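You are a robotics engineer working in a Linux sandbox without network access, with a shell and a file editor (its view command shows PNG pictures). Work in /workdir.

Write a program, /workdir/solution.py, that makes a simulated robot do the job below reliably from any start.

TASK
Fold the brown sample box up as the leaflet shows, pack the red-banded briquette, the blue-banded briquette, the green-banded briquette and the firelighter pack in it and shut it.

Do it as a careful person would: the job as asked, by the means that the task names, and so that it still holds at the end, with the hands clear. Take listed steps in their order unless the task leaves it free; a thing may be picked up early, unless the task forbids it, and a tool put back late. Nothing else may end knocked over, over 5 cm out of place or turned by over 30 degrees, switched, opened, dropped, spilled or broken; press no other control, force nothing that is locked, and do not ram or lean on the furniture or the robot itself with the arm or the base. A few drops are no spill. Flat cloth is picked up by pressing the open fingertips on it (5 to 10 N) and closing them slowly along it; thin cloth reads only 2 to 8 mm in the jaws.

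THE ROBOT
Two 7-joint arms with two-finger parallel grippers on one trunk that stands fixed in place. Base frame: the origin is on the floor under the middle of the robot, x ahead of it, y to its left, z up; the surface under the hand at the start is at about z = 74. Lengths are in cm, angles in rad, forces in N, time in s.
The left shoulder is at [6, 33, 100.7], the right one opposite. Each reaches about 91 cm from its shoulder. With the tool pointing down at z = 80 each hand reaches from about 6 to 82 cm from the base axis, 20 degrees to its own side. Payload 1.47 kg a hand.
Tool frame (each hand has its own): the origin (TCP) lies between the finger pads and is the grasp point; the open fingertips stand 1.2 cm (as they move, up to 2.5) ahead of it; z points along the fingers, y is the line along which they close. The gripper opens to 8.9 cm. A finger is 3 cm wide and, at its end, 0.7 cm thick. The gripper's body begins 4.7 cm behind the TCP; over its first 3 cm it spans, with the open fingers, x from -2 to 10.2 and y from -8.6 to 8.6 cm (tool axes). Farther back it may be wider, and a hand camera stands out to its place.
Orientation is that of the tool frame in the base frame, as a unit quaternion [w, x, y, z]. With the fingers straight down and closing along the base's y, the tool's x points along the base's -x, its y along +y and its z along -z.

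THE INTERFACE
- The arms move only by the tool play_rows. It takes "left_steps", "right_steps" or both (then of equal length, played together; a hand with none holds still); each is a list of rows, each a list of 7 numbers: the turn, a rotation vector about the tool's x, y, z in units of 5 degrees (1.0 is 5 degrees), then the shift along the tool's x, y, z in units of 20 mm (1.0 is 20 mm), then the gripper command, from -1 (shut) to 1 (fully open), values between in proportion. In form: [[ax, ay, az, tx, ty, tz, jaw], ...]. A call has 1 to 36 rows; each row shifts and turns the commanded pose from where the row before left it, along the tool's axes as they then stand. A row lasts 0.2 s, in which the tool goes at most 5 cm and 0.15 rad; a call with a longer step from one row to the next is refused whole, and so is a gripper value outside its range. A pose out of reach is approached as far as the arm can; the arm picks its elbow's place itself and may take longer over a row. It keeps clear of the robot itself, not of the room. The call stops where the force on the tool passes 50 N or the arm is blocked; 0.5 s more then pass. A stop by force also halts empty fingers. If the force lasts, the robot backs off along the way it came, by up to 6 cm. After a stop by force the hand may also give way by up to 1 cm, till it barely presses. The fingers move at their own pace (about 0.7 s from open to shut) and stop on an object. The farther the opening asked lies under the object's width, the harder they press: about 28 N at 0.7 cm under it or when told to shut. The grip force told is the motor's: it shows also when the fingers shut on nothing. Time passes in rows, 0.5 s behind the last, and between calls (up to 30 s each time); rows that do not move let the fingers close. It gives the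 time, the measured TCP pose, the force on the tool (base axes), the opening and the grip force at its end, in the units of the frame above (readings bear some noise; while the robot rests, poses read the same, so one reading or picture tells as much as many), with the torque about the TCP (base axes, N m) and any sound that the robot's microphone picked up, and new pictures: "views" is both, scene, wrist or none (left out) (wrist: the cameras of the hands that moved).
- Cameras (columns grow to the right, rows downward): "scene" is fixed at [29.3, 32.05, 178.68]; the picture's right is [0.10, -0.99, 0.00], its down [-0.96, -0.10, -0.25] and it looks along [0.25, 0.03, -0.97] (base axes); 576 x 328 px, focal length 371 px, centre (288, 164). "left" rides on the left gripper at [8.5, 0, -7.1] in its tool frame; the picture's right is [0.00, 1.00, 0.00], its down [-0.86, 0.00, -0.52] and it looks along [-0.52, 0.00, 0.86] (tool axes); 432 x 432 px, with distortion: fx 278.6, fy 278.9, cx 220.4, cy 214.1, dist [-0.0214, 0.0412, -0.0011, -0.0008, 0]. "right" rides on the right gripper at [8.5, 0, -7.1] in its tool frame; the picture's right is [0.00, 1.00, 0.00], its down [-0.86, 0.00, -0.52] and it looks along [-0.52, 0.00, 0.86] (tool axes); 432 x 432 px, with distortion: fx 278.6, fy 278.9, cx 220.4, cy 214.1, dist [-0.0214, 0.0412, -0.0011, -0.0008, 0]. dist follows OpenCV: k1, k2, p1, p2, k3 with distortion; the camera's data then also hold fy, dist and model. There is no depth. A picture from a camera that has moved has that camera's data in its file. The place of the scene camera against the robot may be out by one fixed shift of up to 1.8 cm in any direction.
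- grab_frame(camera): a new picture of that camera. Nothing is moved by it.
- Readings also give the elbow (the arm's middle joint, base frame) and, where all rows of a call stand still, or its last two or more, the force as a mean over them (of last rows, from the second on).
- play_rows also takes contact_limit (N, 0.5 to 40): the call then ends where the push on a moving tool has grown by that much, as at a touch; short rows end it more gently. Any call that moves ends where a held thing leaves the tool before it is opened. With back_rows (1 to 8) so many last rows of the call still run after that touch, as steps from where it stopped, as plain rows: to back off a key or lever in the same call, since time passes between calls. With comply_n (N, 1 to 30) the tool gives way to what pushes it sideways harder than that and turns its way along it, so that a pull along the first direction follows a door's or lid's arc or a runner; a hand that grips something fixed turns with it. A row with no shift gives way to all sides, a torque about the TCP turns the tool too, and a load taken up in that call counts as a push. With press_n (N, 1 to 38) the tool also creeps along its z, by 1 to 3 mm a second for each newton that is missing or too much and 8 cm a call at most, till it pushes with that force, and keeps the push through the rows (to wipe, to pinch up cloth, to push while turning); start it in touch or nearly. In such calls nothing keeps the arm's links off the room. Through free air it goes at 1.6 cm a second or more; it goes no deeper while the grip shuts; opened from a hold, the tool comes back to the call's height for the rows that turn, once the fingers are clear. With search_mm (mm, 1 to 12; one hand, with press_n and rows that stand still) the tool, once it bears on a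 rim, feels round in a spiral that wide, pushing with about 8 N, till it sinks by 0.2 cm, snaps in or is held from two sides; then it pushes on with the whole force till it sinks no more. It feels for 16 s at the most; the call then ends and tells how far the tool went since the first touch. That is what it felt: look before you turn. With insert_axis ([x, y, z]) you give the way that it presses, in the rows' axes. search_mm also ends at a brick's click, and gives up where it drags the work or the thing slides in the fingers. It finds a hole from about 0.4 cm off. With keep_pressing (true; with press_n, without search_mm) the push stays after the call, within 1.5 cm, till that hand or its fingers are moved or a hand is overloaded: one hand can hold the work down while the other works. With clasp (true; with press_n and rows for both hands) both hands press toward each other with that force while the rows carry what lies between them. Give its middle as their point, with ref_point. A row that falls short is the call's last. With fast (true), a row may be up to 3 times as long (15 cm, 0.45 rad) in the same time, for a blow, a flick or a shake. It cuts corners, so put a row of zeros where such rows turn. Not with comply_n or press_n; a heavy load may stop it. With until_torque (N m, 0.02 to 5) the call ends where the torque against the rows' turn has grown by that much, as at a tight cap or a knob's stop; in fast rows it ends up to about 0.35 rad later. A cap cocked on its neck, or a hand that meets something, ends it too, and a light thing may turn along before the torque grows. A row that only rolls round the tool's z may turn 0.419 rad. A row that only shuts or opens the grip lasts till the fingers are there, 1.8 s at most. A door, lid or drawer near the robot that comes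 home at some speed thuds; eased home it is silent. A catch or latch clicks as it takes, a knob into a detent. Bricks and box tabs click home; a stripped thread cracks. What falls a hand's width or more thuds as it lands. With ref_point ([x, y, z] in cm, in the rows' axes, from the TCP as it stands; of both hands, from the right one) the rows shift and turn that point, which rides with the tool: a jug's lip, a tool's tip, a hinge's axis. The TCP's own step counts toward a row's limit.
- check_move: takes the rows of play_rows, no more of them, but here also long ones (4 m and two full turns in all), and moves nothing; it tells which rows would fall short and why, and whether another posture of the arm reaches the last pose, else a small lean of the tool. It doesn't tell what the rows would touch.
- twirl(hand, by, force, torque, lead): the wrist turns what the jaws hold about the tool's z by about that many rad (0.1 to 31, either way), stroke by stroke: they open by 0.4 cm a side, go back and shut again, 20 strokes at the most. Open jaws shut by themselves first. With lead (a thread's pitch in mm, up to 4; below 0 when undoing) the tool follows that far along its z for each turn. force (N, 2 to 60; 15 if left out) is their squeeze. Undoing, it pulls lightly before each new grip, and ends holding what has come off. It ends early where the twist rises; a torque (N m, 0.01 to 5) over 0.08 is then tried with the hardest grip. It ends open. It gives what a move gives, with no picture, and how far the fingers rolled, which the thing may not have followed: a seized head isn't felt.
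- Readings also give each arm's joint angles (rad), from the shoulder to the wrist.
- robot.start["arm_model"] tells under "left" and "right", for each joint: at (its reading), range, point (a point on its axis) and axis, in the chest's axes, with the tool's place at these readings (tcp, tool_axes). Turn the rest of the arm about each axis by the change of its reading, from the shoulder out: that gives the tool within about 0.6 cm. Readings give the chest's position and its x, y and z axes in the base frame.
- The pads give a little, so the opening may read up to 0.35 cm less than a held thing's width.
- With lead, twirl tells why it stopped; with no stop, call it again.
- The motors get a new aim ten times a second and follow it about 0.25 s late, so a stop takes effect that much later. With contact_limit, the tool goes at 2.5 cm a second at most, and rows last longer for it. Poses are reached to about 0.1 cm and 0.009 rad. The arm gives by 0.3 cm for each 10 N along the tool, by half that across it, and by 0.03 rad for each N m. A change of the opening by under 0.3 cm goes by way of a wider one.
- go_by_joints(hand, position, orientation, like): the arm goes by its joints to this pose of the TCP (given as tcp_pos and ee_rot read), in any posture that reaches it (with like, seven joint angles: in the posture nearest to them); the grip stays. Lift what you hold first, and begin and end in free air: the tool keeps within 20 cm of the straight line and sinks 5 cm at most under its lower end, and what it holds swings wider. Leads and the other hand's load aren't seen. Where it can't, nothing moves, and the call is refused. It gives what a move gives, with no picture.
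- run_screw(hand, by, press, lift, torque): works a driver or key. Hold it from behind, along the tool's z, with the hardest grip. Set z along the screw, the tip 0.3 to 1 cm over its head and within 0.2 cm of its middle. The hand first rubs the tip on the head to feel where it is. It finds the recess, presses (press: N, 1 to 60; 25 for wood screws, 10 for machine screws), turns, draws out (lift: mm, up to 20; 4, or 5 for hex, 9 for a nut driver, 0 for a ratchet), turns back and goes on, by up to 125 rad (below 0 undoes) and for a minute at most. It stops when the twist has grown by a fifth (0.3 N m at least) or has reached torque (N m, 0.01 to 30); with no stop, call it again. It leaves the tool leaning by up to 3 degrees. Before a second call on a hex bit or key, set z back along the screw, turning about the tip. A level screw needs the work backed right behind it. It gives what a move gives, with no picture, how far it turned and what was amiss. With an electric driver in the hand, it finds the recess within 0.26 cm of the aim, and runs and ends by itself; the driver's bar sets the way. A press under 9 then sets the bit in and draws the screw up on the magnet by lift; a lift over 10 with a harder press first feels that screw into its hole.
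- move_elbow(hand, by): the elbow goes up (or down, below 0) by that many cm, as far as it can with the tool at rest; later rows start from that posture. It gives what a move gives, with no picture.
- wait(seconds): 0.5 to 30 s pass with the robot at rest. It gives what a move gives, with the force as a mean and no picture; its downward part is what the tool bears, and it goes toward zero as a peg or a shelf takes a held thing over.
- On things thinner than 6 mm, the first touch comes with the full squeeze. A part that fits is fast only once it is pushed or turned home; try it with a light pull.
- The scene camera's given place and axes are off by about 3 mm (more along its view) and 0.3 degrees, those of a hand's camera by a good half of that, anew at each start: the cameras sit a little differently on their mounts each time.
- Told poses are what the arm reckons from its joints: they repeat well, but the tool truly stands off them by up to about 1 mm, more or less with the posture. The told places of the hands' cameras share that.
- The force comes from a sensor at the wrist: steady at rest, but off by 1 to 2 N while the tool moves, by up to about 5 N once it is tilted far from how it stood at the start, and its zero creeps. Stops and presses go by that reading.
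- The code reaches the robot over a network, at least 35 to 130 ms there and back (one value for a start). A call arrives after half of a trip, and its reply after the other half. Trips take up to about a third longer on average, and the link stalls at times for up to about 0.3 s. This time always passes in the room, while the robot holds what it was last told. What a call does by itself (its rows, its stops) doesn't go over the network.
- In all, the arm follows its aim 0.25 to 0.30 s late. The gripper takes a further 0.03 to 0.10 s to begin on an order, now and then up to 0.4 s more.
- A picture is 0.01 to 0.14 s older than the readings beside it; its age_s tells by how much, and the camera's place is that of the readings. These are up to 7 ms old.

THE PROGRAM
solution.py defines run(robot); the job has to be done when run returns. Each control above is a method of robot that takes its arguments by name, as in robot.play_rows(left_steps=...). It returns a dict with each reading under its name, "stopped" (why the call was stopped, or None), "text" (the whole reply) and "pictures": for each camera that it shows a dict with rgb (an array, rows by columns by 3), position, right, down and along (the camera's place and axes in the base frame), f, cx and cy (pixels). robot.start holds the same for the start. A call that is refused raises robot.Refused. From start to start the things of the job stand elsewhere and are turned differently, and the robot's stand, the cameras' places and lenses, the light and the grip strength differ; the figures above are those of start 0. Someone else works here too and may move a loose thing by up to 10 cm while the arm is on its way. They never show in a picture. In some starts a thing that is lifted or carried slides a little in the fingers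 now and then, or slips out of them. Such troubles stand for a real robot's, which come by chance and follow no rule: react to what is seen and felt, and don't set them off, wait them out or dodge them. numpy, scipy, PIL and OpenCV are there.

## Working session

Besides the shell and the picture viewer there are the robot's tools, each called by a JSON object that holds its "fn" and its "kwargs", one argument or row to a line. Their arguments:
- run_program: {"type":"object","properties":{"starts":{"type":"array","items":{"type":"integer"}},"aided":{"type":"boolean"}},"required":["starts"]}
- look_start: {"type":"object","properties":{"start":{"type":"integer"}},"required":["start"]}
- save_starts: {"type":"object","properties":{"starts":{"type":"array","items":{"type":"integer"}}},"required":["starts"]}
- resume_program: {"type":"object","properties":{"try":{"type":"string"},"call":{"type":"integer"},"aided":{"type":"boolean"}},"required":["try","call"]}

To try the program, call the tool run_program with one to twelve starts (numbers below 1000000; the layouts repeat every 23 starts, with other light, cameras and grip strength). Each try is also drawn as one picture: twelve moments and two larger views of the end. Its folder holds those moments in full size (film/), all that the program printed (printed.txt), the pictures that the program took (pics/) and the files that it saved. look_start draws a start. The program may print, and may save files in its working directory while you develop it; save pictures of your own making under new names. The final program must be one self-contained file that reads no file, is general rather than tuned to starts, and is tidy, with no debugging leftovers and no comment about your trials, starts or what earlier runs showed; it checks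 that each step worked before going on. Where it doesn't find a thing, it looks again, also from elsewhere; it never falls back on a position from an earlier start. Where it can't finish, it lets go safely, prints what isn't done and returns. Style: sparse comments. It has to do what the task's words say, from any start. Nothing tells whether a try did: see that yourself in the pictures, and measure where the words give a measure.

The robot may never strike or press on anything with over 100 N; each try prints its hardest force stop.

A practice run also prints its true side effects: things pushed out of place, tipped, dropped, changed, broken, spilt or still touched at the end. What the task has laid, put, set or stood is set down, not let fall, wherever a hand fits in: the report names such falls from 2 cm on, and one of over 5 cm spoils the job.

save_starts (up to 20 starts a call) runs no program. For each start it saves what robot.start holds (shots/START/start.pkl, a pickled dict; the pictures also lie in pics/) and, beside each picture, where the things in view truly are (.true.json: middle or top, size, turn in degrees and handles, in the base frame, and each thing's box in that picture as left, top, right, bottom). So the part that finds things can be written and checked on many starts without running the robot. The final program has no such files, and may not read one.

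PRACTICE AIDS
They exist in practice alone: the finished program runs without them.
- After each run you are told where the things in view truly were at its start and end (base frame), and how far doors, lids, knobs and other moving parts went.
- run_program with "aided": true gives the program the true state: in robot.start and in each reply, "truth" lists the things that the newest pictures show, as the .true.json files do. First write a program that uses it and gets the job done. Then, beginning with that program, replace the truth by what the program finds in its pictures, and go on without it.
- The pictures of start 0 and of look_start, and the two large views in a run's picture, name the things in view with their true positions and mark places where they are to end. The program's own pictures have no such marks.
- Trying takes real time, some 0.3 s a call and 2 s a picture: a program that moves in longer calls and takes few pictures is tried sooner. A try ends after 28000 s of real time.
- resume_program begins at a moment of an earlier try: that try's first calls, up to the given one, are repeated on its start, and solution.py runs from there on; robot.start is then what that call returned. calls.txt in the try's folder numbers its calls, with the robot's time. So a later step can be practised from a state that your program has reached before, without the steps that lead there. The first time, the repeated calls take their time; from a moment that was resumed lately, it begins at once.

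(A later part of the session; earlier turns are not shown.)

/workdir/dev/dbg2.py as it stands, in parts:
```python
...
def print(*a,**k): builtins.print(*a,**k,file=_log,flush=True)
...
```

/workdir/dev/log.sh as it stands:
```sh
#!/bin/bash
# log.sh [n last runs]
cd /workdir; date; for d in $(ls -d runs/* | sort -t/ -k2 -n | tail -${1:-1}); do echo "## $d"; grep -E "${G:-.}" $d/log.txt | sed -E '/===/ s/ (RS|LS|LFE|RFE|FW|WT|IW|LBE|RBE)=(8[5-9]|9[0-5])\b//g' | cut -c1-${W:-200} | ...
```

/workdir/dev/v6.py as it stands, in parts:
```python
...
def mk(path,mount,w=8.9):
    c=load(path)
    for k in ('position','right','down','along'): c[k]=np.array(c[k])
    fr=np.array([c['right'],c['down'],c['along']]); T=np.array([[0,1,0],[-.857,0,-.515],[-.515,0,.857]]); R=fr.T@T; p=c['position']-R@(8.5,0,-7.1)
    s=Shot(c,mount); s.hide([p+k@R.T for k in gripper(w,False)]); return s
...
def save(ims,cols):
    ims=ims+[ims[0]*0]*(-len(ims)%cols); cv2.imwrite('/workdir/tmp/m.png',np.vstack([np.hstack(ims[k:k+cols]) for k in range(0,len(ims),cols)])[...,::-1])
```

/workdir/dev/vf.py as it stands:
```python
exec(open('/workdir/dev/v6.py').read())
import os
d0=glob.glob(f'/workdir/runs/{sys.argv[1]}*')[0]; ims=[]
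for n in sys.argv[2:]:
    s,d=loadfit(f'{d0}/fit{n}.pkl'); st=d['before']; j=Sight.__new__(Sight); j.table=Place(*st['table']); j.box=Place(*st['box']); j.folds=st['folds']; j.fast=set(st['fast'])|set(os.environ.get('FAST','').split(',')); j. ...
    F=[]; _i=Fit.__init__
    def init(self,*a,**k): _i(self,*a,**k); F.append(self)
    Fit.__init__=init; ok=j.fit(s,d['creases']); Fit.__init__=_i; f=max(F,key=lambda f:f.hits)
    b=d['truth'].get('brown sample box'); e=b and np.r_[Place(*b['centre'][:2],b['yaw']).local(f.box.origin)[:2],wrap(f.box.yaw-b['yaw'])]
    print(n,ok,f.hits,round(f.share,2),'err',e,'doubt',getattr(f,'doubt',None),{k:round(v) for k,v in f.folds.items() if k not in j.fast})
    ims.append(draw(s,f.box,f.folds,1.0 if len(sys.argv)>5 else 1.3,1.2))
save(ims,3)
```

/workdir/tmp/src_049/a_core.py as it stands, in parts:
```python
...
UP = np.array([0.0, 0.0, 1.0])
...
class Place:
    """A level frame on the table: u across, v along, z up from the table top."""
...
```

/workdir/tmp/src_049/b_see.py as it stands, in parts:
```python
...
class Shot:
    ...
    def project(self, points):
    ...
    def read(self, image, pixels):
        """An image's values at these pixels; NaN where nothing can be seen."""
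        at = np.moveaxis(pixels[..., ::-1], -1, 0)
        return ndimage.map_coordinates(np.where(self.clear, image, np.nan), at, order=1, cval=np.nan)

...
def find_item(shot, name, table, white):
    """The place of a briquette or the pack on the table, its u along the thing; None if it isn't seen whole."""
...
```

{"fn": "run_program", "kwargs": {
  "starts": [24,72,122,148,172,198],
  "aided": true
}}

```text
start 24: the program ran to its end; ended at 1164 s after 623 calls; force stops 0; side effects: none; picture: runs/050_start24/film.png
truly, at the start (base frame, cm): brown sample box middle [43.4, 14.3, 74.1], turned -88.0 degrees; red-banded briquette middle [45.7, 33.5, 75.7], turned -168.0 degrees; brown sample box inside top [43.6, 14.3, 74.3], turned -88.0 degrees; blue-banded briquette middle [41.9, 40.3, 75.7], turned 3.0 degrees; green-banded briquette middle [55.8, 43.3, 75.7], turned -123.0 degrees; firelighter pack middle [69.2, 38.3, 75.3], turned -142.0 degrees; brown sample box right side middle [44.0, 1.7, 74.1], turned to 0.0 degrees (shut 90.0, open 0.0); brown sample box right front ear middle [34.0, 1.3, 74.1], turned to -0.0 degrees (shut 90.0, open 0.0); brown sample box front wall middle [33.6, 13.9, 74.1], turned to -0.0 degrees (shut 90.0, open 0.0); brown sample box wall top middle [30.8, 13.8, 74.1], turned to -0.0 degrees (shut 90.0, open 0.0); brown sample box right back ear middle [53.8, 2.1, 74.1], turned to 0.0 degrees (shut 90.0, open 0.0); brown sample box inner wall middle [28.0, 13.7, 74.1], turned to -0.0 degrees (shut 90.0, open 0.0); brown sample box back wall middle [53.3, 14.7, 74.1], turned to -0.0 degrees (shut 90.0, open 0.0); brown sample box left side middle [42.9, 26.9, 74.1], turned to 0.0 degrees (shut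 90.0, open 0.0); brown sample box left front ear middle [32.9, 26.5, 74.1], turned to -0.0 degrees (shut 90.0, open 0.0); brown sample box left back ear middle [52.7, 27.3, 74.1], turned to 0.0 degrees (shut 90.0, open 0.0)
truly, at the end (base frame, cm): brown sample box inside top [49.4, 5.3, 74.3], turned 90.0 degrees; brown sample box left lid wing middle [49.1, -4.5, 76.9], turned to 87.9 degrees (shut 90.0, open 0.0); brown sample box left side middle [49.6, -4.9, 76.6], turned to 89.7 degrees (shut 90.0, open 0.0); brown sample box left back ear middle [42.5, -2.1, 76.6], turned to 89.4 degrees (shut 90.0, open 0.0); folded green t-shirt middle [60.7, -27.0, 77.1], turned -89.0 degrees; folded green t-shirt middle [61.0, -26.5, 75.0], turned -91.0 degrees; brown sample box back wall middle [42.1, 5.3, 76.6], turned to 87.6 degrees (shut 90.0, open 0.0); brown sample box lid middle [48.9, 5.3, 78.7], turned to 94.9 degrees (shut 90.0, open 0.0); brown sample box wall top middle [56.7, 5.3, 79.1], turned to 90.2 degrees (shut 90.0, open 0.0); brown sample box lid flap middle [55.9, 5.3, 76.4], turned to 84.8 degrees (shut 90.0, open 0.0); brown sample box inner wall middle [56.3, 5.3, 76.6], turned to 88.9 degrees (shut 90.0, open 0.0); brown sample box right side middle [49.6, 15.4, 76.6], turned to 89.7 degrees (shut 90.0, open 0.0); brown sample box right lid wing middle [49.1, 15.0, 76.9], turned to 90.4 degrees (shut 90.0, open 0.0); brown sample box front wall middle [57.0, 5.3, 76.6], turned to 89.4 degrees (shut 90.0, open 0.0)
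truly, parts that move: brown sample box right side turns from 90 (shut) to 0 (open) degrees: 0 at the start, 0 to 161.1 on the way, 89.7 at the end; brown sample box right front ear turns from 90 (shut) to 0 (open) degrees: -0 at the start, -78.7 to 148.2 on the way, 89.6 at the end; brown sample box front wall turns from 90 (shut) to 0 (open) degrees: -0 at the start, -0.3 to 90.6 on the way, 89.4 at the end; brown sample box wall top turns from 90 (shut) to 0 (open) degrees: -0 at the start, -0 to 96.5 on the way, 90.2 at the end; brown sample box right back ear turns from 90 (shut) to 0 (open) degrees: 0 at the start, -78.7 to 168.9 on the way, 89.5 at the end; brown sample box inner wall turns from 90 (shut) to 0 (open) degrees: -0 at the start, -0 to 110.1 on the way, 88.9 at the end; brown sample box back wall turns from 90 (shut) to 0 (open) degrees: -0 at the start, -0 to 87.6 on the way, 87.6 at the end; brown sample box left side turns from 90 (shut) to 0 (open) degrees: 0 at the start, 0 to 161.3 on the way, 89.7 at the end

start 72: the program ran to its end; ended at 312 s after 182 calls; force stops 1, the hardest at 50 N; side effects: none; picture: runs/050_start72/film.png
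truly, at the start (base frame, cm): brown sample box middle [57.8, 9.8, 74.1], turned -63.0 degrees; red-banded briquette middle [65.9, 44.3, 75.7], turned -70.0 degrees; brown sample box inside top [58.0, 9.9, 74.3], turned -63.0 degrees; blue-banded briquette middle [48.4, 53.2, 75.7], turned -37.0 degrees; green-banded briquette middle [39.6, 32.9, 75.7], turned 89.0 degrees; firelighter pack middle [47.4, 31.1, 75.3], turned 115.0 degrees; brown sample box inner wall middle [44.1, 2.7, 74.1], turned to -0.0 degrees (shut 90.0, open 0.0); brown sample box wall top middle [46.6, 4.0, 74.1], turned to -0.0 degrees (shut 90.0, open 0.0); brown sample box front wall middle [49.0, 5.3, 74.1], turned to -0.0 degrees (shut 90.0, open 0.0); brown sample box right front ear middle [54.7, -6.0, 74.1], turned to -0.0 degrees (shut 90.0, open 0.0); brown sample box right side middle [63.6, -1.4, 74.1], turned to 0.0 degrees (shut 90.0, open 0.0); brown sample box left front ear middle [43.1, 16.4, 74.1], turned to -0.0 degrees (shut 90.0, open 0.0); brown sample box left side middle [52.0, 21.0, 74.1], turned to 0.0 degrees (shut 90.0, open 0.0); brown sample box back wall middle [66.6, 14.4, 74.1], turned to -0.0 degrees (shut 90.0, open 0.0); brown sample box right back ear middle [72.3, 3.2, 74.1], turned to 0.0 degrees (shut 90.0, open 0.0); folded green t-shirt middle [60.7, -27.0, 77.1], turned -89.0 degrees
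truly, at the end (base frame, cm): brown sample box middle [37.7, 8.2, 74.1], turned -89.0 degrees; red-banded briquette middle [65.9, 44.3, 75.7], turned -70.0 degrees; brown sample box inside top [37.9, 8.2, 74.3], turned -89.0 degrees; blue-banded briquette middle [48.4, 53.2, 75.7], turned -37.0 degrees; green-banded briquette middle [39.6, 32.9, 75.7], turned 89.0 degrees; firelighter pack middle [50.1, 33.0, 75.3], turned 180.0 degrees; brown sample box right side middle [38.0, -4.5, 74.2], turned to 0.2 degrees (shut 90.0, open 0.0); folded green t-shirt middle [60.7, -27.0, 77.1], turned -89.0 degrees; brown sample box right back ear middle [47.8, -4.2, 74.2], turned to 0.2 degrees (shut 90.0, open 0.0); brown sample box right front ear middle [28.0, -4.7, 74.2], turned to 0.0 degrees (shut 90.0, open 0.0); folded green t-shirt middle [61.0, -26.5, 75.0], turned -91.0 degrees; brown sample box left side middle [37.4, 20.8, 74.2], turned to 0.3 degrees (shut 90.0, open 0.0); brown sample box left back ear middle [47.3, 21.0, 74.2], turned to 0.2 degrees (shut 90.0, open 0.0); brown sample box right lid wing middle [57.5, -3.0, 74.2], turned to 0.1 degrees (shut 90.0, open 0.0); brown sample box left front ear middle [27.5, 20.5, 74.2], turned to 0.2 degrees (shut 90.0, open 0.0); brown sample box left lid wing middle [57.0, 20.2, 74.2], turned to 0.3 degrees (shut 90.0, open 0.0)
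truly, parts that move: brown sample box inner wall turns from 90 (shut) to 0 (open) degrees: -0 at the start, -0 to -0 on the way, 0 at the end; brown sample box wall top turns from 90 (shut) to 0 (open) degrees: -0 at the start, -0 to -0 on the way, 0 at the end; brown sample box front wall turns from 90 (shut) to 0 (open) degrees: -0 at the start, -0.2 to -0 on the way, -0.2 at the end; brown sample box right front ear turns from 90 (shut) to 0 (open) degrees: -0 at the start, -0 to 0.1 on the way, 0 at the end; brown sample box right side turns from 90 (shut) to 0 (open) degrees: 0 at the start, 0 to 0.3 on the way, 0.2 at the end; brown sample box left front ear turns from 90 (shut) to 0 (open) degrees: -0 at the start, -0 to 0.2 on the way, 0.2 at the end; brown sample box left side turns from 90 (shut) to 0 (open) degrees: 0 at the start, 0 to 0.3 on the way, 0.3 at the end; brown sample box back wall turns from 90 (shut) to 0 (open) degrees: -0 at the start, -0.1 to -0 on the way, 0 at the end

start 122: the program ran to its end; ended at 268 s after 160 calls; force stops 1, the hardest at 50 N; side effects: none; picture: runs/050_start122/film.png
truly, at the start (base frame, cm): brown sample box middle [53.3, 24.1, 74.1], turned -57.0 degrees; red-banded briquette middle [42.2, 57.7, 75.7], turned 113.0 degrees; brown sample box inside top [53.4, 24.2, 74.3], turned -57.0 degrees; blue-banded briquette middle [57.1, 50.9, 75.7], turned 162.0 degrees; green-banded briquette middle [42.1, 45.2, 75.7], turned -94.0 degrees; firelighter pack middle [69.5, 56.7, 75.3], turned 10.0 degrees; brown sample box right front ear middle [51.7, 8.1, 74.1], turned to -0.0 degrees (shut 90.0, open 0.0); brown sample box inner wall middle [40.3, 15.7, 74.1], turned to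 -0.0 degrees (shut 90.0, open 0.0); brown sample box wall top middle [42.6, 17.2, 74.1], turned to -0.0 degrees (shut 90.0, open 0.0); brown sample box front wall middle [45.0, 18.7, 74.1], turned to -0.0 degrees (shut 90.0, open 0.0); brown sample box right side middle [60.1, 13.5, 74.1], turned to 0.0 degrees (shut 90.0, open 0.0); folded green t-shirt middle [60.7, -17.0, 77.1], turned -89.0 degrees; folded green t-shirt middle [61.0, -16.5, 75.0], turned -91.0 degrees; brown sample box left side middle [46.4, 34.7, 74.1], turned to 0.0 degrees (shut 90.0, open 0.0); brown sample box left back ear middle [54.6, 40.0, 74.1], turned to 0.0 degrees (shut 90.0, open 0.0); brown sample box right back ear middle [68.4, 18.9, 74.1], turned to 0.0 degrees (shut 90.0, open 0.0)
truly, at the end (base frame, cm): brown sample box middle [38.1, 18.1, 74.1], turned -88.0 degrees; red-banded briquette middle [42.2, 57.7, 75.7], turned 113.0 degrees; brown sample box inside top [38.3, 18.1, 74.3], turned -88.0 degrees; blue-banded briquette middle [57.1, 50.9, 75.7], turned 162.0 degrees; green-banded briquette middle [42.1, 45.2, 75.7], turned -94.0 degrees; firelighter pack middle [69.5, 56.7, 75.3], turned 10.0 degrees; brown sample box right side middle [38.4, 5.5, 74.2], turned to 0.2 degrees (shut 90.0, open 0.0); folded green t-shirt middle [60.7, -17.0, 77.1], turned -89.0 degrees; brown sample box right back ear middle [48.2, 5.7, 74.2], turned to 0.2 degrees (shut 90.0, open 0.0); brown sample box right front ear middle [28.4, 5.2, 74.2], turned to 0.1 degrees (shut 90.0, open 0.0); folded green t-shirt middle [61.0, -16.5, 75.0], turned -91.0 degrees; brown sample box left side middle [37.8, 30.7, 74.2], turned to 0.4 degrees (shut 90.0, open 0.0); brown sample box left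 back ear middle [47.6, 30.9, 74.2], turned to 0.3 degrees (shut 90.0, open 0.0); brown sample box right lid wing middle [57.9, 7.0, 74.2], turned to 0.1 degrees (shut 90.0, open 0.0); brown sample box left front ear middle [27.8, 30.4, 74.2], turned to -0.0 degrees (shut 90.0, open 0.0); brown sample box left lid wing middle [57.3, 30.1, 74.2], turned to 0.4 degrees (shut 90.0, open 0.0)
truly, parts that move: brown sample box right front ear turns from 90 (shut) to 0 (open) degrees: -0 at the start, -0 to 0.2 on the way, 0.1 at the end; brown sample box inner wall turns from 90 (shut) to 0 (open) degrees: -0 at the start, -0 to -0 on the way, -0 at the end; brown sample box wall top turns from 90 (shut) to 0 (open) degrees: -0 at the start, -0 to -0 on the way, -0 at the end; brown sample box front wall turns from 90 (shut) to 0 (open) degrees: -0 at the start, -0.4 to -0 on the way, -0.4 at the end; brown sample box right side turns from 90 (shut) to 0 (open) degrees: 0 at the start, 0 to 0.2 on the way, 0.2 at the end; brown sample box left side turns from 90 (shut) to 0 (open) degrees: 0 at the start, 0 to 0.4 on the way, 0.4 at the end; brown sample box left back ear turns from 90 (shut) to 0 (open) degrees: 0 at the start, 0 to 0.3 on the way, 0.3 at the end; brown sample box right back ear turns from 90 (shut) to 0 (open) degrees: 0 at the start, 0 to 0.2 on the way, 0.2 at the end

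start 148: the program ran to its end; ended at 126 s after 74 calls; force stops 0; side effects: none; picture: runs/050_start148/film.png
truly, at the start (base frame, cm): brown sample box middle [56.3, 20.1, 74.1], turned 102.0 degrees; red-banded briquette middle [51.4, 64.4, 75.7], turned 103.0 degrees; brown sample box inside top [56.1, 20.0, 74.3], turned 102.0 degrees; blue-banded briquette middle [42.8, 47.6, 75.7], turned 103.0 degrees; green-banded briquette middle [52.4, 47.2, 75.7], turned -72.0 degrees; firelighter pack middle [62.8, 53.5, 75.3], turned 173.0 degrees; brown sample box left back ear middle [49.3, 5.7, 74.1], turned to 0.0 degrees (shut 90.0, open 0.0); brown sample box left lid wing middle [39.6, 4.6, 74.1], turned to 0.0 degrees (shut 90.0, open 0.0); brown sample box left side middle [58.9, 7.7, 74.1], turned to 0.0 degrees (shut 90.0, open 0.0); brown sample box back wall middle [46.6, 18.0, 74.1], turned to -0.0 degrees (shut 90.0, open 0.0); brown sample box lid middle [37.5, 16.0, 74.1], turned to -0.0 degrees (shut 90.0, open 0.0); folded green t-shirt middle [60.7, -17.0, 77.1], turned -89.0 degrees; brown sample box lid flap middle [28.8, 14.1, 74.1], turned to -0.0 degrees (shut 90.0, open 0.0); folded green t-shirt middle [61.0, -16.5, 75.0], turned -91.0 degrees; brown sample box left front ear middle [68.7, 9.8, 74.1], turned to -0.0 degrees (shut 90.0, open 0.0); brown sample box right lid wing middle [34.7, 27.2, 74.1], turned to 0.0 degrees (shut 90.0, open 0.0)
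truly, at the end (base frame, cm): brown sample box middle [51.5, 30.3, 74.2], turned 124.0 degrees; red-banded briquette middle [51.4, 64.4, 75.7], turned 103.0 degrees; brown sample box inside top [51.4, 30.2, 74.3], turned 124.0 degrees; blue-banded briquette middle [41.5, 60.7, 75.7], turned 0.0 degrees; green-banded briquette middle [61.3, 66.8, 75.7], turned 0.0 degrees; firelighter pack middle [62.8, 53.5, 75.3], turned 173.0 degrees; brown sample box right side middle [44.5, 40.8, 74.2], turned to 0.1 degrees (shut 90.0, open 0.0); brown sample box right front ear middle [52.8, 46.3, 74.2], turned to 0.0 degrees (shut 90.0, open 0.0); folded green t-shirt middle [60.7, -17.0, 77.1], turned -89.0 degrees; brown sample box right back ear middle [36.4, 35.3, 74.2], turned to 0.1 degrees (shut 90.0, open 0.0); brown sample box left lid wing middle [41.8, 9.8, 74.2], turned to 0.1 degrees (shut 90.0, open 0.0); folded green t-shirt middle [61.0, -16.5, 75.0], turned -91.0 degrees; brown sample box right lid wing middle [28.9, 29.0, 74.2], turned to 0.1 degrees (shut 90.0, open 0.0); brown sample box left back ear middle [50.4, 14.3, 74.2], turned to 0.2 degrees (shut 90.0, open 0.0); brown sample box front wall middle [59.7, 35.8, 74.2], turned to -0.0 degrees (shut 90.0, open 0.0); brown sample box lid flap middle [28.2, 14.6, 74.1], turned to -0.0 degrees (shut 90.0, open 0.0)
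truly, parts that move: brown sample box left back ear turns from 90 (shut) to 0 (open) degrees: 0 at the start, 0 to 0.2 on the way, 0.2 at the end; brown sample box left lid wing turns from 90 (shut) to 0 (open) degrees: 0 at the start, 0 to 0.1 on the way, 0.1 at the end; brown sample box left side turns from 90 (shut) to 0 (open) degrees: 0 at the start, 0 to 0.2 on the way, 0.2 at the end; brown sample box back wall turns from 90 (shut) to 0 (open) degrees: -0 at the start, -0 to -0 on the way, -0 at the end; brown sample box lid turns from 90 (shut) to 0 (open) degrees: -0 at the start, -0 to -0 on the way, 0 at the end; brown sample box lid flap turns from 90 (shut) to 0 (open) degrees: -0 at the start, -0 to -0 on the way, -0 at the end; brown sample box left front ear turns from 90 (shut) to 0 (open) degrees: -0 at the start, -0 to -0 on the way, -0 at the end; brown sample box right lid wing turns from 90 (shut) to 0 (open) degrees: 0 at the start, 0 to 0.1 on the way, 0.1 at the end

start 172: the program ran to its end; ended at 881 s after 482 calls; force stops 0; side effects: none; picture: runs/050_start172/film.png
truly, at the start (base frame, cm): brown sample box middle [57.0, 15.0, 74.1], turned -98.0 degrees; red-banded briquette middle [50.7, 36.8, 75.7], turned 174.0 degrees; brown sample box inside top [57.1, 15.0, 74.3], turned -98.0 degrees; blue-banded briquette middle [74.7, 46.0, 75.7], turned 32.0 degrees; green-banded briquette middle [63.1, 38.2, 75.7], turned -131.0 degrees; firelighter pack middle [60.7, 56.4, 75.3], turned -33.0 degrees; brown sample box right front ear middle [45.4, 3.8, 74.1], turned to -0.0 degrees (shut 90.0, open 0.0); brown sample box front wall middle [47.2, 16.3, 74.1], turned to -0.0 degrees (shut 90.0, open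 0.0); brown sample box wall top middle [44.4, 16.7, 74.1], turned to -0.0 degrees (shut 90.0, open 0.0); brown sample box inner wall middle [41.7, 17.0, 74.1], turned to -0.0 degrees (shut 90.0, open 0.0); brown sample box right side middle [55.3, 2.5, 74.1], turned to 0.0 degrees (shut 90.0, open 0.0); brown sample box right back ear middle [65.1, 1.2, 74.1], turned to 0.0 degrees (shut 90.0, open 0.0); brown sample box left front ear middle [48.7, 28.8, 74.1], turned to -0.0 degrees (shut 90.0, open 0.0); brown sample box back wall middle [66.8, 13.7, 74.1], turned to -0.0 degrees (shut 90.0, open 0.0); brown sample box left side middle [58.6, 27.5, 74.1], turned to 0.0 degrees (shut 90.0, open 0.0); brown sample box left back ear middle [68.4, 26.2, 74.1], turned to 0.0 degrees (shut 90.0, open 0.0)
truly, at the end (base frame, cm): brown sample box middle [49.1, 13.7, 74.1], turned 90.0 degrees; red-banded briquette middle [49.4, 6.0, 76.0], turned -176.0 degrees; brown sample box inside top [48.9, 13.7, 74.3], turned 90.0 degrees; blue-banded briquette middle [49.0, 9.7, 76.1], turned 3.0 degrees; green-banded briquette middle [49.1, 13.7, 76.1], turned -176.0 degrees; firelighter pack middle [49.2, 18.9, 75.6], turned 1.0 degrees; brown sample box left lid wing middle [48.8, 3.9, 77.3], turned to 87.9 degrees (shut 90.0, open 0.0); brown sample box left side middle [49.1, 3.5, 76.6], turned to 89.6 degrees (shut 90.0, open 0.0); folded green t-shirt middle [65.7, -22.0, 77.1], turned -89.0 degrees; brown sample box left back ear middle [42.1, 6.2, 76.6], turned to 90.1 degrees (shut 90.0, open 0.0); folded green t-shirt middle [66.0, -21.6, 75.0], turned -91.0 degrees; brown sample box right lid wing middle [48.6, 23.3, 77.3], turned to 91.3 degrees (shut 90.0,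 open 0.0); brown sample box right side middle [49.0, 23.8, 76.6], turned to 89.6 degrees (shut 90.0, open 0.0); brown sample box lid middle [48.3, 13.7, 79.2], turned to 91.7 degrees (shut 90.0, open 0.0); brown sample box right back ear middle [41.9, 21.0, 76.6], turned to 90.3 degrees (shut 90.0, open 0.0); brown sample box back wall middle [41.5, 13.6, 76.6], turned to 87.4 degrees (shut 90.0, open 0.0)
truly, parts that move: brown sample box right front ear turns from 90 (shut) to 0 (open) degrees: -0 at the start, -77.5 to 147.2 on the way, 89.6 at the end; brown sample box front wall turns from 90 (shut) to 0 (open) degrees: -0 at the start, -0.3 to 90.6 on the way, 89.4 at the end; brown sample box wall top turns from 90 (shut) to 0 (open) degrees: -0 at the start, -0 to 97.6 on the way, 84.7 at the end; brown sample box inner wall turns from 90 (shut) to 0 (open) degrees: -0 at the start, -0 to 104.5 on the way, 94.5 at the end; brown sample box right side turns from 90 (shut) to 0 (open) degrees: 0 at the start, 0 to 160.7 on the way, 89.6 at the end; brown sample box right back ear turns from 90 (shut) to 0 (open) degrees: 0 at the start, -77.4 to 169.2 on the way, 90.3 at the end; brown sample box left front ear turns from 90 (shut) to 0 (open) degrees: -0 at the start, -78.8 to 146.3 on the way, 89.6 at the end; brown sample box back wall turns from 90 (shut) to 0 (open) degrees: -0 at the start, -0 to 87.4 on the way, 87.4 at the end

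start 198: the program ran to its end; ended at 947 s after 543 calls; force stops 0; side effects: none; picture: runs/050_start198/film.png
truly, at the start (base frame, cm): brown sample box middle [55.6, 18.1, 74.1], turned -127.0 degrees; red-banded briquette middle [66.0, 37.3, 75.7], turned -63.0 degrees; brown sample box inside top [55.7, 18.0, 74.3], turned -127.0 degrees; blue-banded briquette middle [45.6, 50.2, 75.7], turned 88.0 degrees; green-banded briquette middle [67.5, 56.3, 75.7], turned 169.0 degrees; firelighter pack middle [54.3, 42.1, 75.3], turned -142.0 degrees; brown sample box left front ear middle [55.3, 34.2, 74.1], turned to -0.0 degrees (shut 90.0, open 0.0); brown sample box right side middle [48.0, 8.1, 74.1], turned to 0.0 degrees (shut 90.0, open 0.0); brown sample box right back ear middle [55.8, 2.2, 74.1], turned to 0.0 degrees (shut 90.0, open 0.0); brown sample box inner wall middle [43.3, 27.5, 74.1], turned to 0.0 degrees (shut 90.0, open 0.0); brown sample box wall top middle [45.5, 25.8, 74.1], turned to -0.0 degrees (shut 90.0, open 0.0); brown sample box right front ear middle [40.0, 14.1, 74.1], turned to -0.0 degrees (shut 90.0, open 0.0); brown sample box front wall middle [47.7, 24.1, 74.1], turned to -0.0 degrees (shut 90.0, open 0.0); brown sample box right lid wing middle [64.1, -2.9, 74.1], turned to 0.0 degrees (shut 90.0, open 0.0); brown sample box back wall middle [63.5, 12.2, 74.1], turned to 0.0 degrees (shut 90.0, open 0.0); brown sample box left side middle [63.2, 28.2, 74.1], turned to 0.0 degrees (shut 90.0, open 0.0)
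truly, at the end (base frame, cm): brown sample box middle [49.6, 12.9, 74.1], turned 90.0 degrees; red-banded briquette middle [49.6, 5.0, 76.0], turned 0.0 degrees; brown sample box inside top [49.4, 12.9, 74.3], turned 90.0 degrees; blue-banded briquette middle [49.3, 8.5, 76.0], turned 0.0 degrees; green-banded briquette middle [49.5, 12.0, 76.0], turned -180.0 degrees; firelighter pack middle [49.7, 17.0, 75.6], turned 180.0 degrees; brown sample box left lid wing middle [49.2, 3.2, 77.3], turned to 87.8 degrees (shut 90.0, open 0.0); brown sample box left side middle [49.5, 2.8, 76.6], turned to 89.5 degrees (shut 90.0, open 0.0); folded green t-shirt middle [65.7, -21.9, 77.1], turned -89.0 degrees; brown sample box left back ear middle [42.5, 5.5, 76.6], turned to 89.7 degrees (shut 90.0, open 0.0); folded green t-shirt middle [66.0, -21.5, 75.0], turned -91.0 degrees; brown sample box right lid wing middle [49.2, 22.6, 77.3], turned to 90.3 degrees (shut 90.0, open 0.0); brown sample box right side middle [49.6, 23.1, 76.6], turned to 89.6 degrees (shut 90.0, open 0.0); brown sample box lid middle [48.8, 12.9, 79.2], turned to 91.4 degrees (shut 90.0, open 0.0); brown sample box back wall middle [42.0, 12.9, 76.6], turned to 87.3 degrees (shut 90.0, open 0.0); brown sample box right back ear middle [42.5, 20.4, 76.6], turned to 89.8 degrees (shut 90.0, open 0.0)
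truly, parts that move: brown sample box left front ear turns from 90 (shut) to 0 (open) degrees: -0 at the start, -78.8 to 143.8 on the way, 89.6 at the end; brown sample box right side turns from 90 (shut) to 0 (open) degrees: 0 at the start, 0 to 160.6 on the way, 89.6 at the end; brown sample box right back ear turns from 90 (shut) to 0 (open) degrees: 0 at the start, -77 to 169.7 on the way, 89.8 at the end; brown sample box inner wall turns from 90 (shut) to 0 (open) degrees: 0 at the start, 0 to 108.9 on the way, 94.7 at the end; brown sample box wall top turns from 90 (shut) to 0 (open) degrees: -0 at the start, -0 to 96.5 on the way, 84.4 at the end; brown sample box right front ear turns from 90 (shut) to 0 (open) degrees: -0 at the start, -77.1 to 145.9 on the way, 89.6 at the end; brown sample box front wall turns from 90 (shut) to 0 (open) degrees: -0 at the start, -0.4 to 90.6 on the way, 89.4 at the end; brown sample box right lid wing turns from 90 (shut) to 0 (open) degrees: 0 at the start, 0 to 166.3 on the way, 90.3 at the end
```

```bash
cd /workdir && G='=== (DONE|GAVE)|Trouble|UNSURE|SHORT|thud|MOVED' T=14 W=150 dev/log.sh 6
```

```text
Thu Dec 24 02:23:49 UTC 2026
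## runs/050_start122
Trouble: stopped in row 5 (right hand): the force on the tool changed by as much as was asked; the commanded pose now lies on the row's line, as far a
Trouble: stopped in row 5 (right hand): the force on the tool passed its limit at 50 N (the readings are from after the stop); the commanded pose is n
Trouble: stopped in row 4 (right hand): the force on the tool changed by as much as was asked; the commanded pose now lies on the row's line, as far a
Trouble: stopped in row 4 (right hand): the force on the tool changed by as much as was asked; the commanded pose now lies on the row's line, as far a
255s === GAVE UP stopped in row 4 (right hand): the force on the tool changed by as much as was asked; the commanded pose now lies on the row's line, 
## runs/050_start148
Trouble: there is no room to turn the blank
Trouble: there is no room to turn the blank
Trouble: there is no room to turn the blank
Trouble: there is no room to turn the blank
122s === GAVE UP there is no room to turn the blank box(51.5,30.3,124)
## runs/050_start172
738s    MOVED red-banded briquette [49.2, 7.2, 76.1] [49.3, 6.0, 76.1]
773s    MOVED blue-banded briquette [49.0, 11.1, 76.0] [49.0, 9.9, 76.0]
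811s    MOVED green-banded briquette [49.1, 15.0, 76.0] [49.2, 13.7, 76.0]
874s === DONE box(49.1,13.7,90) BW=87 LID=92 FLAP=88 LW=88 RW=91
## runs/050_start198
849s    MOVED blue-banded briquette [49.4, 11.1, 76.0] [49.5, 9.9, 76.0]
880s    MOVED red-banded briquette [49.9, 5.9, 76.1] [49.8, 4.9, 76.1]
880s    MOVED blue-banded briquette [49.5, 9.8, 76.0] [49.5, 8.5, 76.0]
880s    MOVED green-banded briquette [49.7, 14.9, 76.0] [49.7, 12.1, 76.1]
942s === DONE box(49.6,12.9,90) WT=84 BW=87 LID=91 FLAP=88 LW=88 RW=90
## runs/050_start24
830s    MOVED blue-banded briquette [49.5, 5.9, 76.0] [49.5, 3.6, 76.0]
Trouble: stopped in row 1 (left hand): the held thing left the tool; the commanded pose is now the measured one
897s    MOVED red-banded briquette [49.8, 0.0, 76.1] [49.8, -2.8, 76.0]
897s    MOVED blue-banded briquette [49.5, 3.5, 76.0] [49.5, 0.6, 76.0]
897s    MOVED green-banded briquette [49.6, 8.7, 76.0] [49.6, 4.1, 76.0]
Trouble: the lid stands at 39 degrees
Trouble: the lid stands at 55 degrees
Trouble: the lid stands at 55 degrees
Trouble: the lid stands at 58 degrees
1159s === GAVE UP the lid stands at 58 degrees box(49.6,5.3,90) BW=88 LID=95 FLAP=85 LW=88 RW=90
## runs/050_start72
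Trouble: stopped in row 6 (right hand): the force on the tool changed by as much as was asked; the commanded pose now lies on the row's line, as far a
Trouble: stopped in row 5 (right hand): the force on the tool changed by as much as was asked; the commanded pose now lies on the row's line, as far a
Trouble: stopped in row 5 (right hand): the force on the tool passed its limit at 50 N (the readings are from after the stop); the commanded pose is n
Trouble: stopped in row 5 (right hand): the force on the tool changed by as much as was asked; the commanded pose now lies on the row's line, as far a
298s === GAVE UP stopped in row 5 (right hand): the force on the tool changed by as much as was asked; the commanded pose now lies on the row's line, 
```

```bash
cd /workdir; sed -n '/=== 1 /,$p' runs/050_start122/log.txt | cut -c1-150 | head -16; sed -n '/=== 1 /,$p' runs/050_start72/log.txt | cut -c1-150 | head -12; sed -n '/=== 20 /,$p' runs/050_start24/log.txt | cut -c1-170 | head -64
```

```text
76s === 1 measuring the blank box(37.8,18.2,-88)
94s === 2 measuring the blank box(37.8,18.2,-88)
mounts [ 0.04  0.15 -0.23 -0.01 -0.   -0.  ] [-0.02  0.1  -0.12 -0.    0.    0.  ] table [33.65  1.  ] 0.0
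116s === 3 the right side box(37.8,18.2,-88)
127s     press:748 l w8.9 box(37.8,18.2,-88)
129s     bear_down:736 l w8.9 STOP box(37.8,18.2,-88)
131s     bear_down:739 l w8.9 box(37.9,18.2,-88) lF[-3 -3 14]
136s   fit#4 OK [ 4.2 17.1] -88.1 err [ 0.06 -0.09 -0.06] 81 0.98  
140s     enter:959 r w0.0 STOP box(37.9,18.2,-88) lF[-2 -2 14]
Trouble: stopped in row 5 (right hand): the force on the tool changed by as much as was asked; the commanded pose now lies on the row's line, as far a
141s     withdraw:731 r w0.0 box(37.9,18.2,-88) lF[-2 -2 14]
143s     withdraw:732 r w0.0 box(37.9,18.2,-88) lF[-1 -2 14]
158s   fit#5 OK [ 4.1 17.2] -88.6 err [-0.03 -0.11 -0.6 ] 144 0.87  
166s     press:748 l w8.9 box(37.9,18.2,-88)
168s     bear_down:736 l w8.9 STOP box(37.9,18.2,-88)
170s     bear_down:739 l w8.9 box(37.9,18.2,-88) lF[-1 -4 15]
110s === 1 measuring the blank box(37.4,8.4,-89)
126s === 2 measuring the blank box(37.4,8.4,-89)
mounts [ 0.32  0.08  0.08 -0.    0.    0.  ] [ 0.04  0.05  0.05 -0.   -0.   -0.  ] table [33.89 -8.93] 0.0
148s === 3 the right side box(37.4,8.4,-89)
161s     press:748 l w8.8 box(37.4,8.4,-89)
163s     bear_down:736 l w8.8 STOP box(37.4,8.3,-89)
165s     bear_down:739 l w8.9 box(37.4,8.3,-89) lF[-3 -3 14]
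169s   fit#5 OK [ 3.5 17.2] -88.3 err [ 0.02 -0.1   0.68] 76 0.89  
176s     enter:959 r w0.0 STOP box(37.5,8.3,-89) lF[-3 -2 14]
Trouble: stopped in row 6 (right hand): the force on the tool changed by as much as was asked; the commanded pose now lies on the row's line, as far a
177s     withdraw:731 r w0.0 box(37.5,8.3,-89) lF[-2 -3 16]
179s     withdraw:732 r w0.0 box(37.5,8.3,-89) lF[-2 -3 17]
806s === 20 packing the green-banded briquette box(49.6,7.4,90) RS=89 LS=89 RFE=90 LFE=90 RBE=92 LBE=92 FW=89 WT=86 IW=93 BW=32 FLAP=60 LW=91 RW=90
812s   items gre[0.2 0.  1. ]
818s     pick:816 l w6.5 box(49.6,7.4,90)
820s     pick:817 l w3.5 box(49.6,7.4,90)
828s     put:835 l w3.5 box(49.6,7.4,90)
830s    MOVED blue-banded briquette [49.5, 5.9, 76.0] [49.5, 3.6, 76.0]
830s     put:837 l w3.5 box(49.6,7.4,90)
831s     put:838 l w3.5 box(49.6,7.4,90)
833s     put:839 l w3.5 STOP box(49.6,7.4,90)
835s     put:841 l w4.2 box(49.6,7.4,90)
836s     put:843 l w4.2 box(49.6,7.4,90)
841s   fit#40 OK [15.8 16.4] 89.9 err [-0.03  0.11 -0.07] 176 0.94 BW=32/32 FLAP=59/60 
841s   items red[ 0.2  0.2 12. ]@[-7.6 -0.1] blu[-0.2 -0.1 -8. ]@[-3.9  0.2] gre[ 0.3 -0.   0. ]@[1.4 0.2]
841s === 21 packing the firelighter pack box(49.6,7.4,90) RS=89 LS=89 RFE=90 LFE=90 RBE=92 LBE=92 FW=89 WT=86 IW=93 BW=32 FLAP=60 LW=91 RW=90
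847s   items fir[ 0.4  0.1 -0.4]
853s     pick:816 l w6.5 box(49.6,7.4,90)
854s     pick:817 l w3.6 box(49.6,7.4,90)
   >> stopped in row 1 (left hand): the held thing left the tool; the commanded pose is now the measured one []
Trouble: stopped in row 1 (left hand): the held thing left the tool; the commanded pose is now the measured one
859s     withdraw:731 l w2.5 box(49.6,7.4,90)
861s     withdraw:732 l w2.5 box(49.6,7.4,90)
868s   fit#41 OK [15.8 16.4] 89.9 err [-0.06  0.06 -0.13] 93 0.95 BW=31/32 FLAP=60/60 
876s   items fir[ 0.4  0.1 -1. ]
879s   items blu[-19.  -15.5 -90. ] fir[-0.5  0.  -1. ]
885s     pick:816 l w6.5 box(49.6,7.4,90)
887s     pick:817 l w3.6 box(49.6,7.4,90)
894s     put:835 l w3.6 box(49.6,7.4,90)
897s    MOVED red-banded briquette [49.8, 0.0, 76.1] [49.8, -2.8, 76.0]
897s    MOVED blue-banded briquette [49.5, 3.5, 76.0] [49.5, 0.6, 76.0]
897s    MOVED green-banded briquette [49.6, 8.7, 76.0] [49.6, 4.1, 76.0]
897s     put:837 l w3.6 box(49.6,5.4,90) lF[1 1 3]
898s     put:838 l w3.6 box(49.6,5.4,90)
900s     put:839 l w3.6 STOP box(49.6,5.4,90)
902s     put:841 l w4.3 box(49.7,4.8,89)
903s     put:843 l w4.2 box(49.7,4.8,89)
907s   fit#42 OK [15.8 14. ] 89.4 err [0.09 0.19 0.4 ] 151 0.81 BW=34/32 FLAP=69/60 
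907s   items red[0.3 0.4 3. ]@[-8.9  0. ] blu[ 0.2  0.1 11. ]@[-5.   0.1] gre[-0.2 -0.1 -9. ]@[-1.5  0.1] fir[ 0.6 -0.1  0. ]@[3.7 0.2]
907s === 22 shutting the lid box(49.7,4.8,89) RS=89 LS=89 RFE=90 LFE=90 RBE=92 LBE=92 FW=89 WT=86 IW=93 BW=32 FLAP=60 LW=91 RW=90
911s   fit#43 OK [15.8 13.9] 89.3 err [0.   0.19 0.34] 174 0.93 BW=31/32 FLAP=59/60 
911s   items red[0.2 0.3 9. ]@[-8.7 -0.1] blu[ 0.2  0.1 11. ]@[-4.9  0.1] gre[-0.2 -0.1 -9. ]@[-1.3  0.1] fir[-0.6  0.   0. ]@[3.7 0.2]
916s     shut:1250 l w8.9 box(49.6,4.8,89)
923s     shut:1252 r w0.0 box(49.5,5.0,89)
926s     shut:1253 r w0.0 box(49.5,5.0,89) LID=4
933s     shut:1255 r w0.0 box(49.5,4.9,90) LID=64 rF[0 2 1]
934s     shut:1256 l w8.9 box(49.5,4.9,90) rF[-1  1  1]
938s     shut:1257 l w8.9 box(49.5,5.0,90) FLAP=102 lF[-1 -2 -1] rF[-1  3  4]
939s     shut:1259 r w0.0+l w8.9 box(49.6,5.0,90) LID=70 LW=87 rF[-1  5  5]
940s     shut:1259 r w0.0+l w8.9 box(49.6,5.0,90) LID=72 FLAP=96 lF[ 0 -2  0] rF[-3  7 11]
942s     shut:1259 r w0.0+l w8.9 box(50.0,5.1,90) rF[-2  7 22]
943s     shut:1261 l w8.9 box(50.1,5.1,90) rF[-3  7 23]
946s     shut:1262 r w0.0 box(50.1,5.2,90) LBE=108 WT=90 IW=89 rF[-8 16 44]
948s     shut:1263 r w0.0 box(50.1,5.2,90) LBE=92 LID=56 FLAP=74
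960s   fit#44 OK [16.5 14.2] 90.1 err [-0.11 -0.13  0.1 ] 162 0.95 BW=49/49 FLAP=90/73 LID=39/40 
Trouble: the lid stands at 39 degrees
973s   fit#45 OK [16.3 14.2] 90.1 err [-0.04  0.03  0.06] 146 0.96 BW=45/49 FLAP=90/73 LID=44/40 
976s   fit#46 OK [16.3 14.2] 90.1 err [-0.03  0.09  0.13] 177 0.99 BW=46/49 FLAP=115/73 LID=43/40 
976s   items red[0.3 0.4 9. ]@[-8.5 -0. ] blu[ 0.2  0.1 11. ]@[-4.7  0.1] gre[-0.1 -0.1 -7. ]@[-1.2  0.1] fir[-0.5  0.1 -1. ]@[3.8 0.2]
982s     shut:1250 l w8.9 box(50.0,5.2,90) BW=48 LID=40
990s     shut:1252 r w0.0 box(50.0,5.2,90)
993s     shut:1253 r w0.0 box(50.0,5.2,90)
1000s     shut:1255 r w0.0 box(50.0,5.2,90) LID=71
1001s     shut:1256 l w8.9 box(50.0,5.2,90)
1004s     shut:1257 l w8.9 box(50.0,5.2,90) FLAP=98 rF[-1  3  3]
1006s     shut:1259 r w0.0+l w8.9 box(50.0,5.2,90) LID=74 rF[-1  1  3]
```

```bash
cd /workdir && sed -n '/^1006s/,$p' runs/050_start24/log.txt | grep -vE 'items|withdraw|125[0-6]' | cut -c1-150 | head -34; ls runs/050_start24/pics | wc -l; ls runs/050_start24/pics | tail -3; grep -n " 87[5-9]\.[0-9] s\| 880\.[0-9] s" runs/050_start24/calls.txt
```

```text
1006s     shut:1259 r w0.0+l w8.9 box(50.0,5.2,90) LID=74 rF[-1  1  3]
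1007s     shut:1259 r w0.0+l w8.9 box(50.0,5.2,90) LID=78 rF[-1  0  4]
1009s     shut:1259 r w0.0+l w8.9 box(50.0,5.2,90) LID=87 FLAP=92 rF[-1  1  3]
1010s     shut:1261 l w8.9 box(50.0,5.2,90) rF[-1  1  3]
1013s     shut:1262 r w0.0 box(50.0,5.2,90) LID=92 FLAP=88 rF[-3  3 11]
1015s     shut:1263 r w0.0 box(50.0,5.2,90)
1028s   fit#47 OK [16.4 14.2] 90.4 err [-0.09 -0.09  0.38] 170 0.86 BW=88/88 FLAP=90/87 LID=55/92 
Trouble: the lid stands at 55 degrees
1038s   fit#48 OK [16.2 14.3] 90.2 err [0.   0.08 0.24] 138 0.99 BW=87/88 FLAP=100/87 LID=86/92 
1042s   fit#49 OK [16.1 14.3] 90.3 err [0.01 0.13 0.32] 169 0.93 BW=89/88 FLAP=100/87 LID=85/92 
1072s     shut:1257 l w8.9 box(49.9,5.2,90)
1073s     shut:1259 r w0.0+l w8.9 box(49.9,5.2,90)
1074s     shut:1259 r w0.0+l w8.9 box(49.9,5.2,90)
1076s     shut:1259 r w0.0+l w8.9 box(49.9,5.2,90)
1077s     shut:1261 l w8.9 box(49.9,5.2,90)
1080s     shut:1262 r w0.0 box(49.9,5.2,90) rF[-2  2 10]
1082s     shut:1263 r w0.0 box(49.9,5.2,90) FLAP=85
1094s   fit#50 OK [16.3 14.2] 90.1 err [-0.09 -0.1   0.11] 169 0.89 BW=88/88 FLAP=90/85 LID=55/94 
Trouble: the lid stands at 55 degrees
1103s   fit#51 OK [16.1 14.3] 90.0 err [0.04 0.06 0.01] 143 0.99 BW=88/88 FLAP=100/85 LID=85/94 
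1106s   fit#52 OK [16.1 14.3] 90.1 err [0.04 0.11 0.08] 173 0.97 BW=89/88 FLAP=100/85 LID=85/94 
1136s     shut:1257 l w8.9 box(49.6,5.3,90)
1138s     shut:1259 r w0.0+l w8.9 box(49.6,5.3,90)
1139s     shut:1259 r w0.0+l w8.9 box(49.6,5.3,90)
1140s     shut:1259 r w0.0+l w8.9 box(49.6,5.3,90)
1142s     shut:1261 l w8.9 box(49.6,5.3,90)
1144s     shut:1262 r w0.0 box(49.6,5.3,90) rF[-2  2 10]
1147s     shut:1263 r w0.0 box(49.6,5.3,90) LID=95
1159s   fit#53 OK [15.9 14.2] 89.9 err [-0.16 -0.07 -0.15] 173 0.91 BW=88/88 FLAP=90/85 LID=58/95 
Trouble: the lid stands at 58 degrees
1159s === GAVE UP the lid stands at 58 degrees box(49.6,5.3,90) RS=89 LS=90 RFE=90 LFE=90 RBE=90 LBE=89 FW=89 WT=90 IW=89 BW=88 LID=95 FLAP=85 LW=88 R
1164s end box(49.6,5.3,90) RS=89 LS=90 RFE=90 LFE=90 RBE=90 LBE=89 FW=89 WT=90 IW=89 BW=88 LID=95 FLAP=85 LW=88 RW=90
144
655_left.png
679_right.json
679_right.png
478:478 875.8 s wait
479:479 875.9 s grab_frame
480:480 878.0 s play_rows
481:481 879.2 s wait
482:482 879.4 s grab_frame
```

```bash
cd /workdir && python3 dev/vf.py 050_start24 44 47 48 53 43 | cut -c1-170; python3 -c "
import cv2,glob,numpy as np
m=cv2.imread('tmp/m.png'); fs=sorted(glob.glob('runs/050_start24/pics/*left.png')); print([f[-12:] for f in fs[-16:]])
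"; grep -c grab runs/050_start24/calls.txt; sed -n 1,482p runs/050_start24/calls.txt | grep -c grab
```

```text
44 True 162 0.95 err [-0.113 -0.133  0.101] doubt [0.02  0.02  0.151 0.912 8.    1.965] {'back wall': 49, 'flap': 90, 'lid': 39}
47 True 170 0.86 err [-0.091 -0.086  0.382] doubt [ 0.02   0.021  0.109  0.327  8.    19.323] {'back wall': 88, 'flap': 90, 'lid': 55}
48 True 138 0.99 err [0.002 0.081 0.244] doubt [0.018 0.017 0.099 0.305 8.    0.5  ] {'back wall': 87, 'flap': 100, 'lid': 86}
53 True 173 0.91 err [-0.164 -0.067 -0.149] doubt [ 0.02   0.021  0.111  0.324  8.    18.624] {'back wall': 88, 'flap': 90, 'lid': 58}
43 True 174 0.93 err [0.002 0.19  0.336] doubt [0.015 0.017 0.08  0.335 1.757] {'back wall': 31, 'flap': 59}
['469_left.png', '486_left.png', '491_left.png', '508_left.png', '512_left.png', '527_left.png', '532_left.png', '535_left.png', '553_left.png', '556_left.png', '587_left.png', '590_left.png', '620_left.png', '623_left.png', '652_left.png', '655_left.png']
69
57
```

```bash
cd /workdir && python3 -c "
import cv2,glob,numpy as np
m=cv2.imread('tmp/m.png'); fs=sorted(glob.glob('runs/050_start24/pics/*left.png')); print([f[-12:] for f in fs[-24:-14]])
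k=[f for f in fs if int(f[-12:-9])<=512][-1]
h=m.shape[0]//2; m[h:,2*h:]=cv2.resize(cv2.imread(k),(h,h)); cv2.imwrite('tmp/m.png',m)"
```

```text
['329_left.png', '340_left.png', '367_left.png', '407_left.png', '442_left.png', '457_left.png', '462_left.png', '466_left.png', '469_left.png', '486_left.png']
```

View /workdir/tmp/m.png

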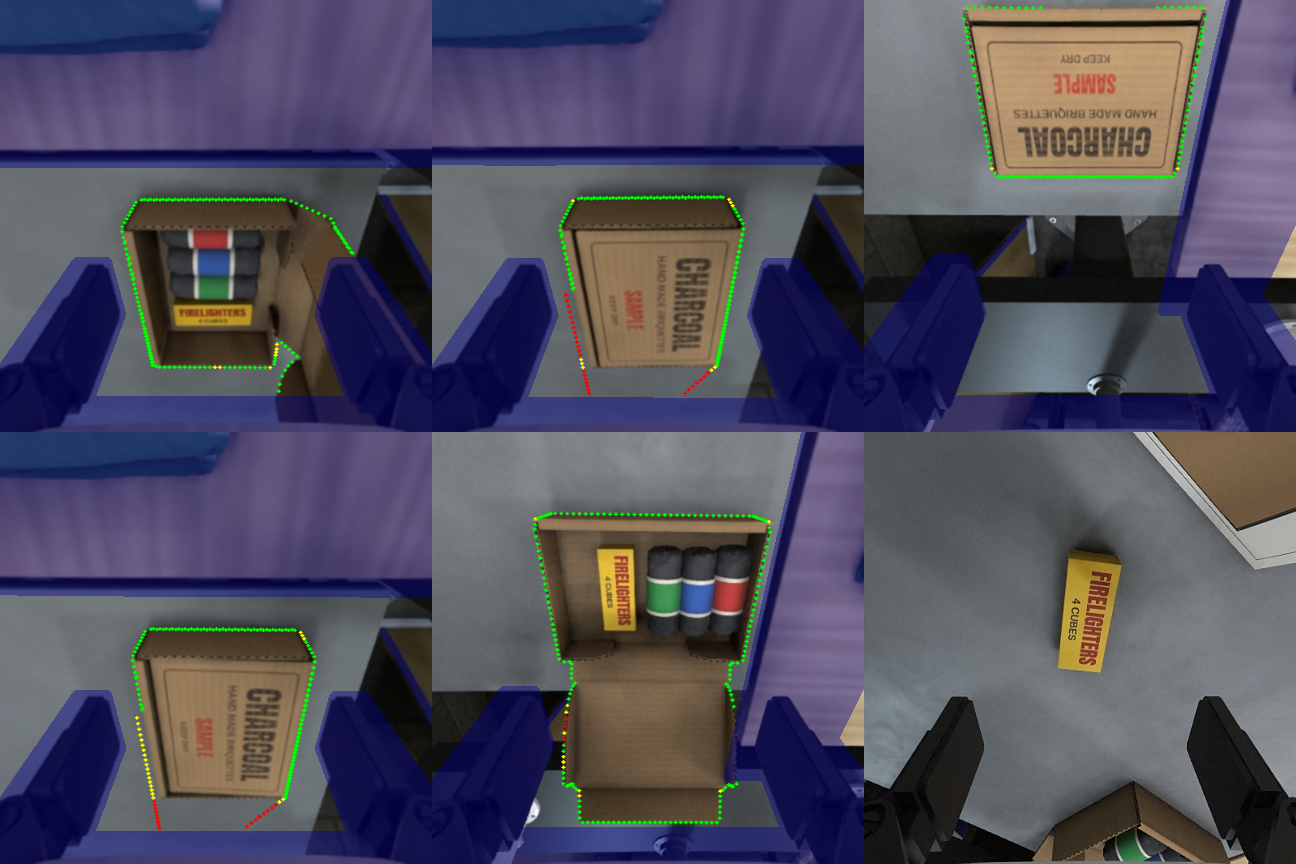

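```bash
cd /workdir && cat > tmp/t.py <<'E'
exec(open('/workdir/dev/v6.py').read())
S=[json.loads(l) for l in open('runs/050_start24/states.txt')][-1]; t=Place(*S['table']); white=np.array(S['white']); print(white,np.exp(white)-12)
s=mk('runs/050_start24/pics/512_left.png',np.array(S['mounts']['left']))
p=find_item(s,'blue-banded briquette',t,white); print(p.origin,p.yaw,s.project(p.origin+1.75*UP))
x,y=np.int32(s.project(p.origin+1.75*UP)); print(s.rgb[y,x],s.logs[y,x]-white, s.rgb[100,100], s.logs[100,100]-white)
E
python3 tmp/t.py
```

```text
[4.809 4.856 4.878] [110.632 116.533 119.375]Traceback (most recent call last):
  File "/workdir/tmp/t.py", line 4, in <module>
    p=find_item(s,'blue-banded briquette',t,white); print(p.origin,p.yaw,s.project(p.origin+1.75*UP))
                                                          ^^^^^^^^
AttributeError: 'NoneType' object has no attribute 'origin'
```

```bash
cd /workdir && cat > tmp/t.py <<'E'
exec(open('/workdir/dev/v6.py').read())
S=[json.loads(l) for l in open('runs/050_start24/states.txt')][-1]; t=Place(*S['table']); white=np.array(S['white']); ims=[]
for n in (527,532,535):
    s=mk(f'runs/050_start24/pics/{n}_left.png',np.array(S['mounts']['left']))
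    p=find_item(s,'blue-banded briquette',t,white); im=s.rgb.astype(np.uint8)
    if p:
        x,y=np.int32(s.project(p.origin+1.75*UP)); print(n,p.origin,x,y,s.rgb[y,x],s.logs[y,x]-white); cv2.circle(im,(x,y),15,(255,0,0),1)
    ims.append(im)
save(ims,3)
E
python3 tmp/t.py
```

```text
527 [49.36   3.421 74.   ] 257 99 [ 55.837  88.326 158.936] [-0.592 -0.248  0.263]
535 [33.324 21.959 74.   ] 272 321 [10.98   6.556 24.646] [-1.675 -1.935 -1.277]
```

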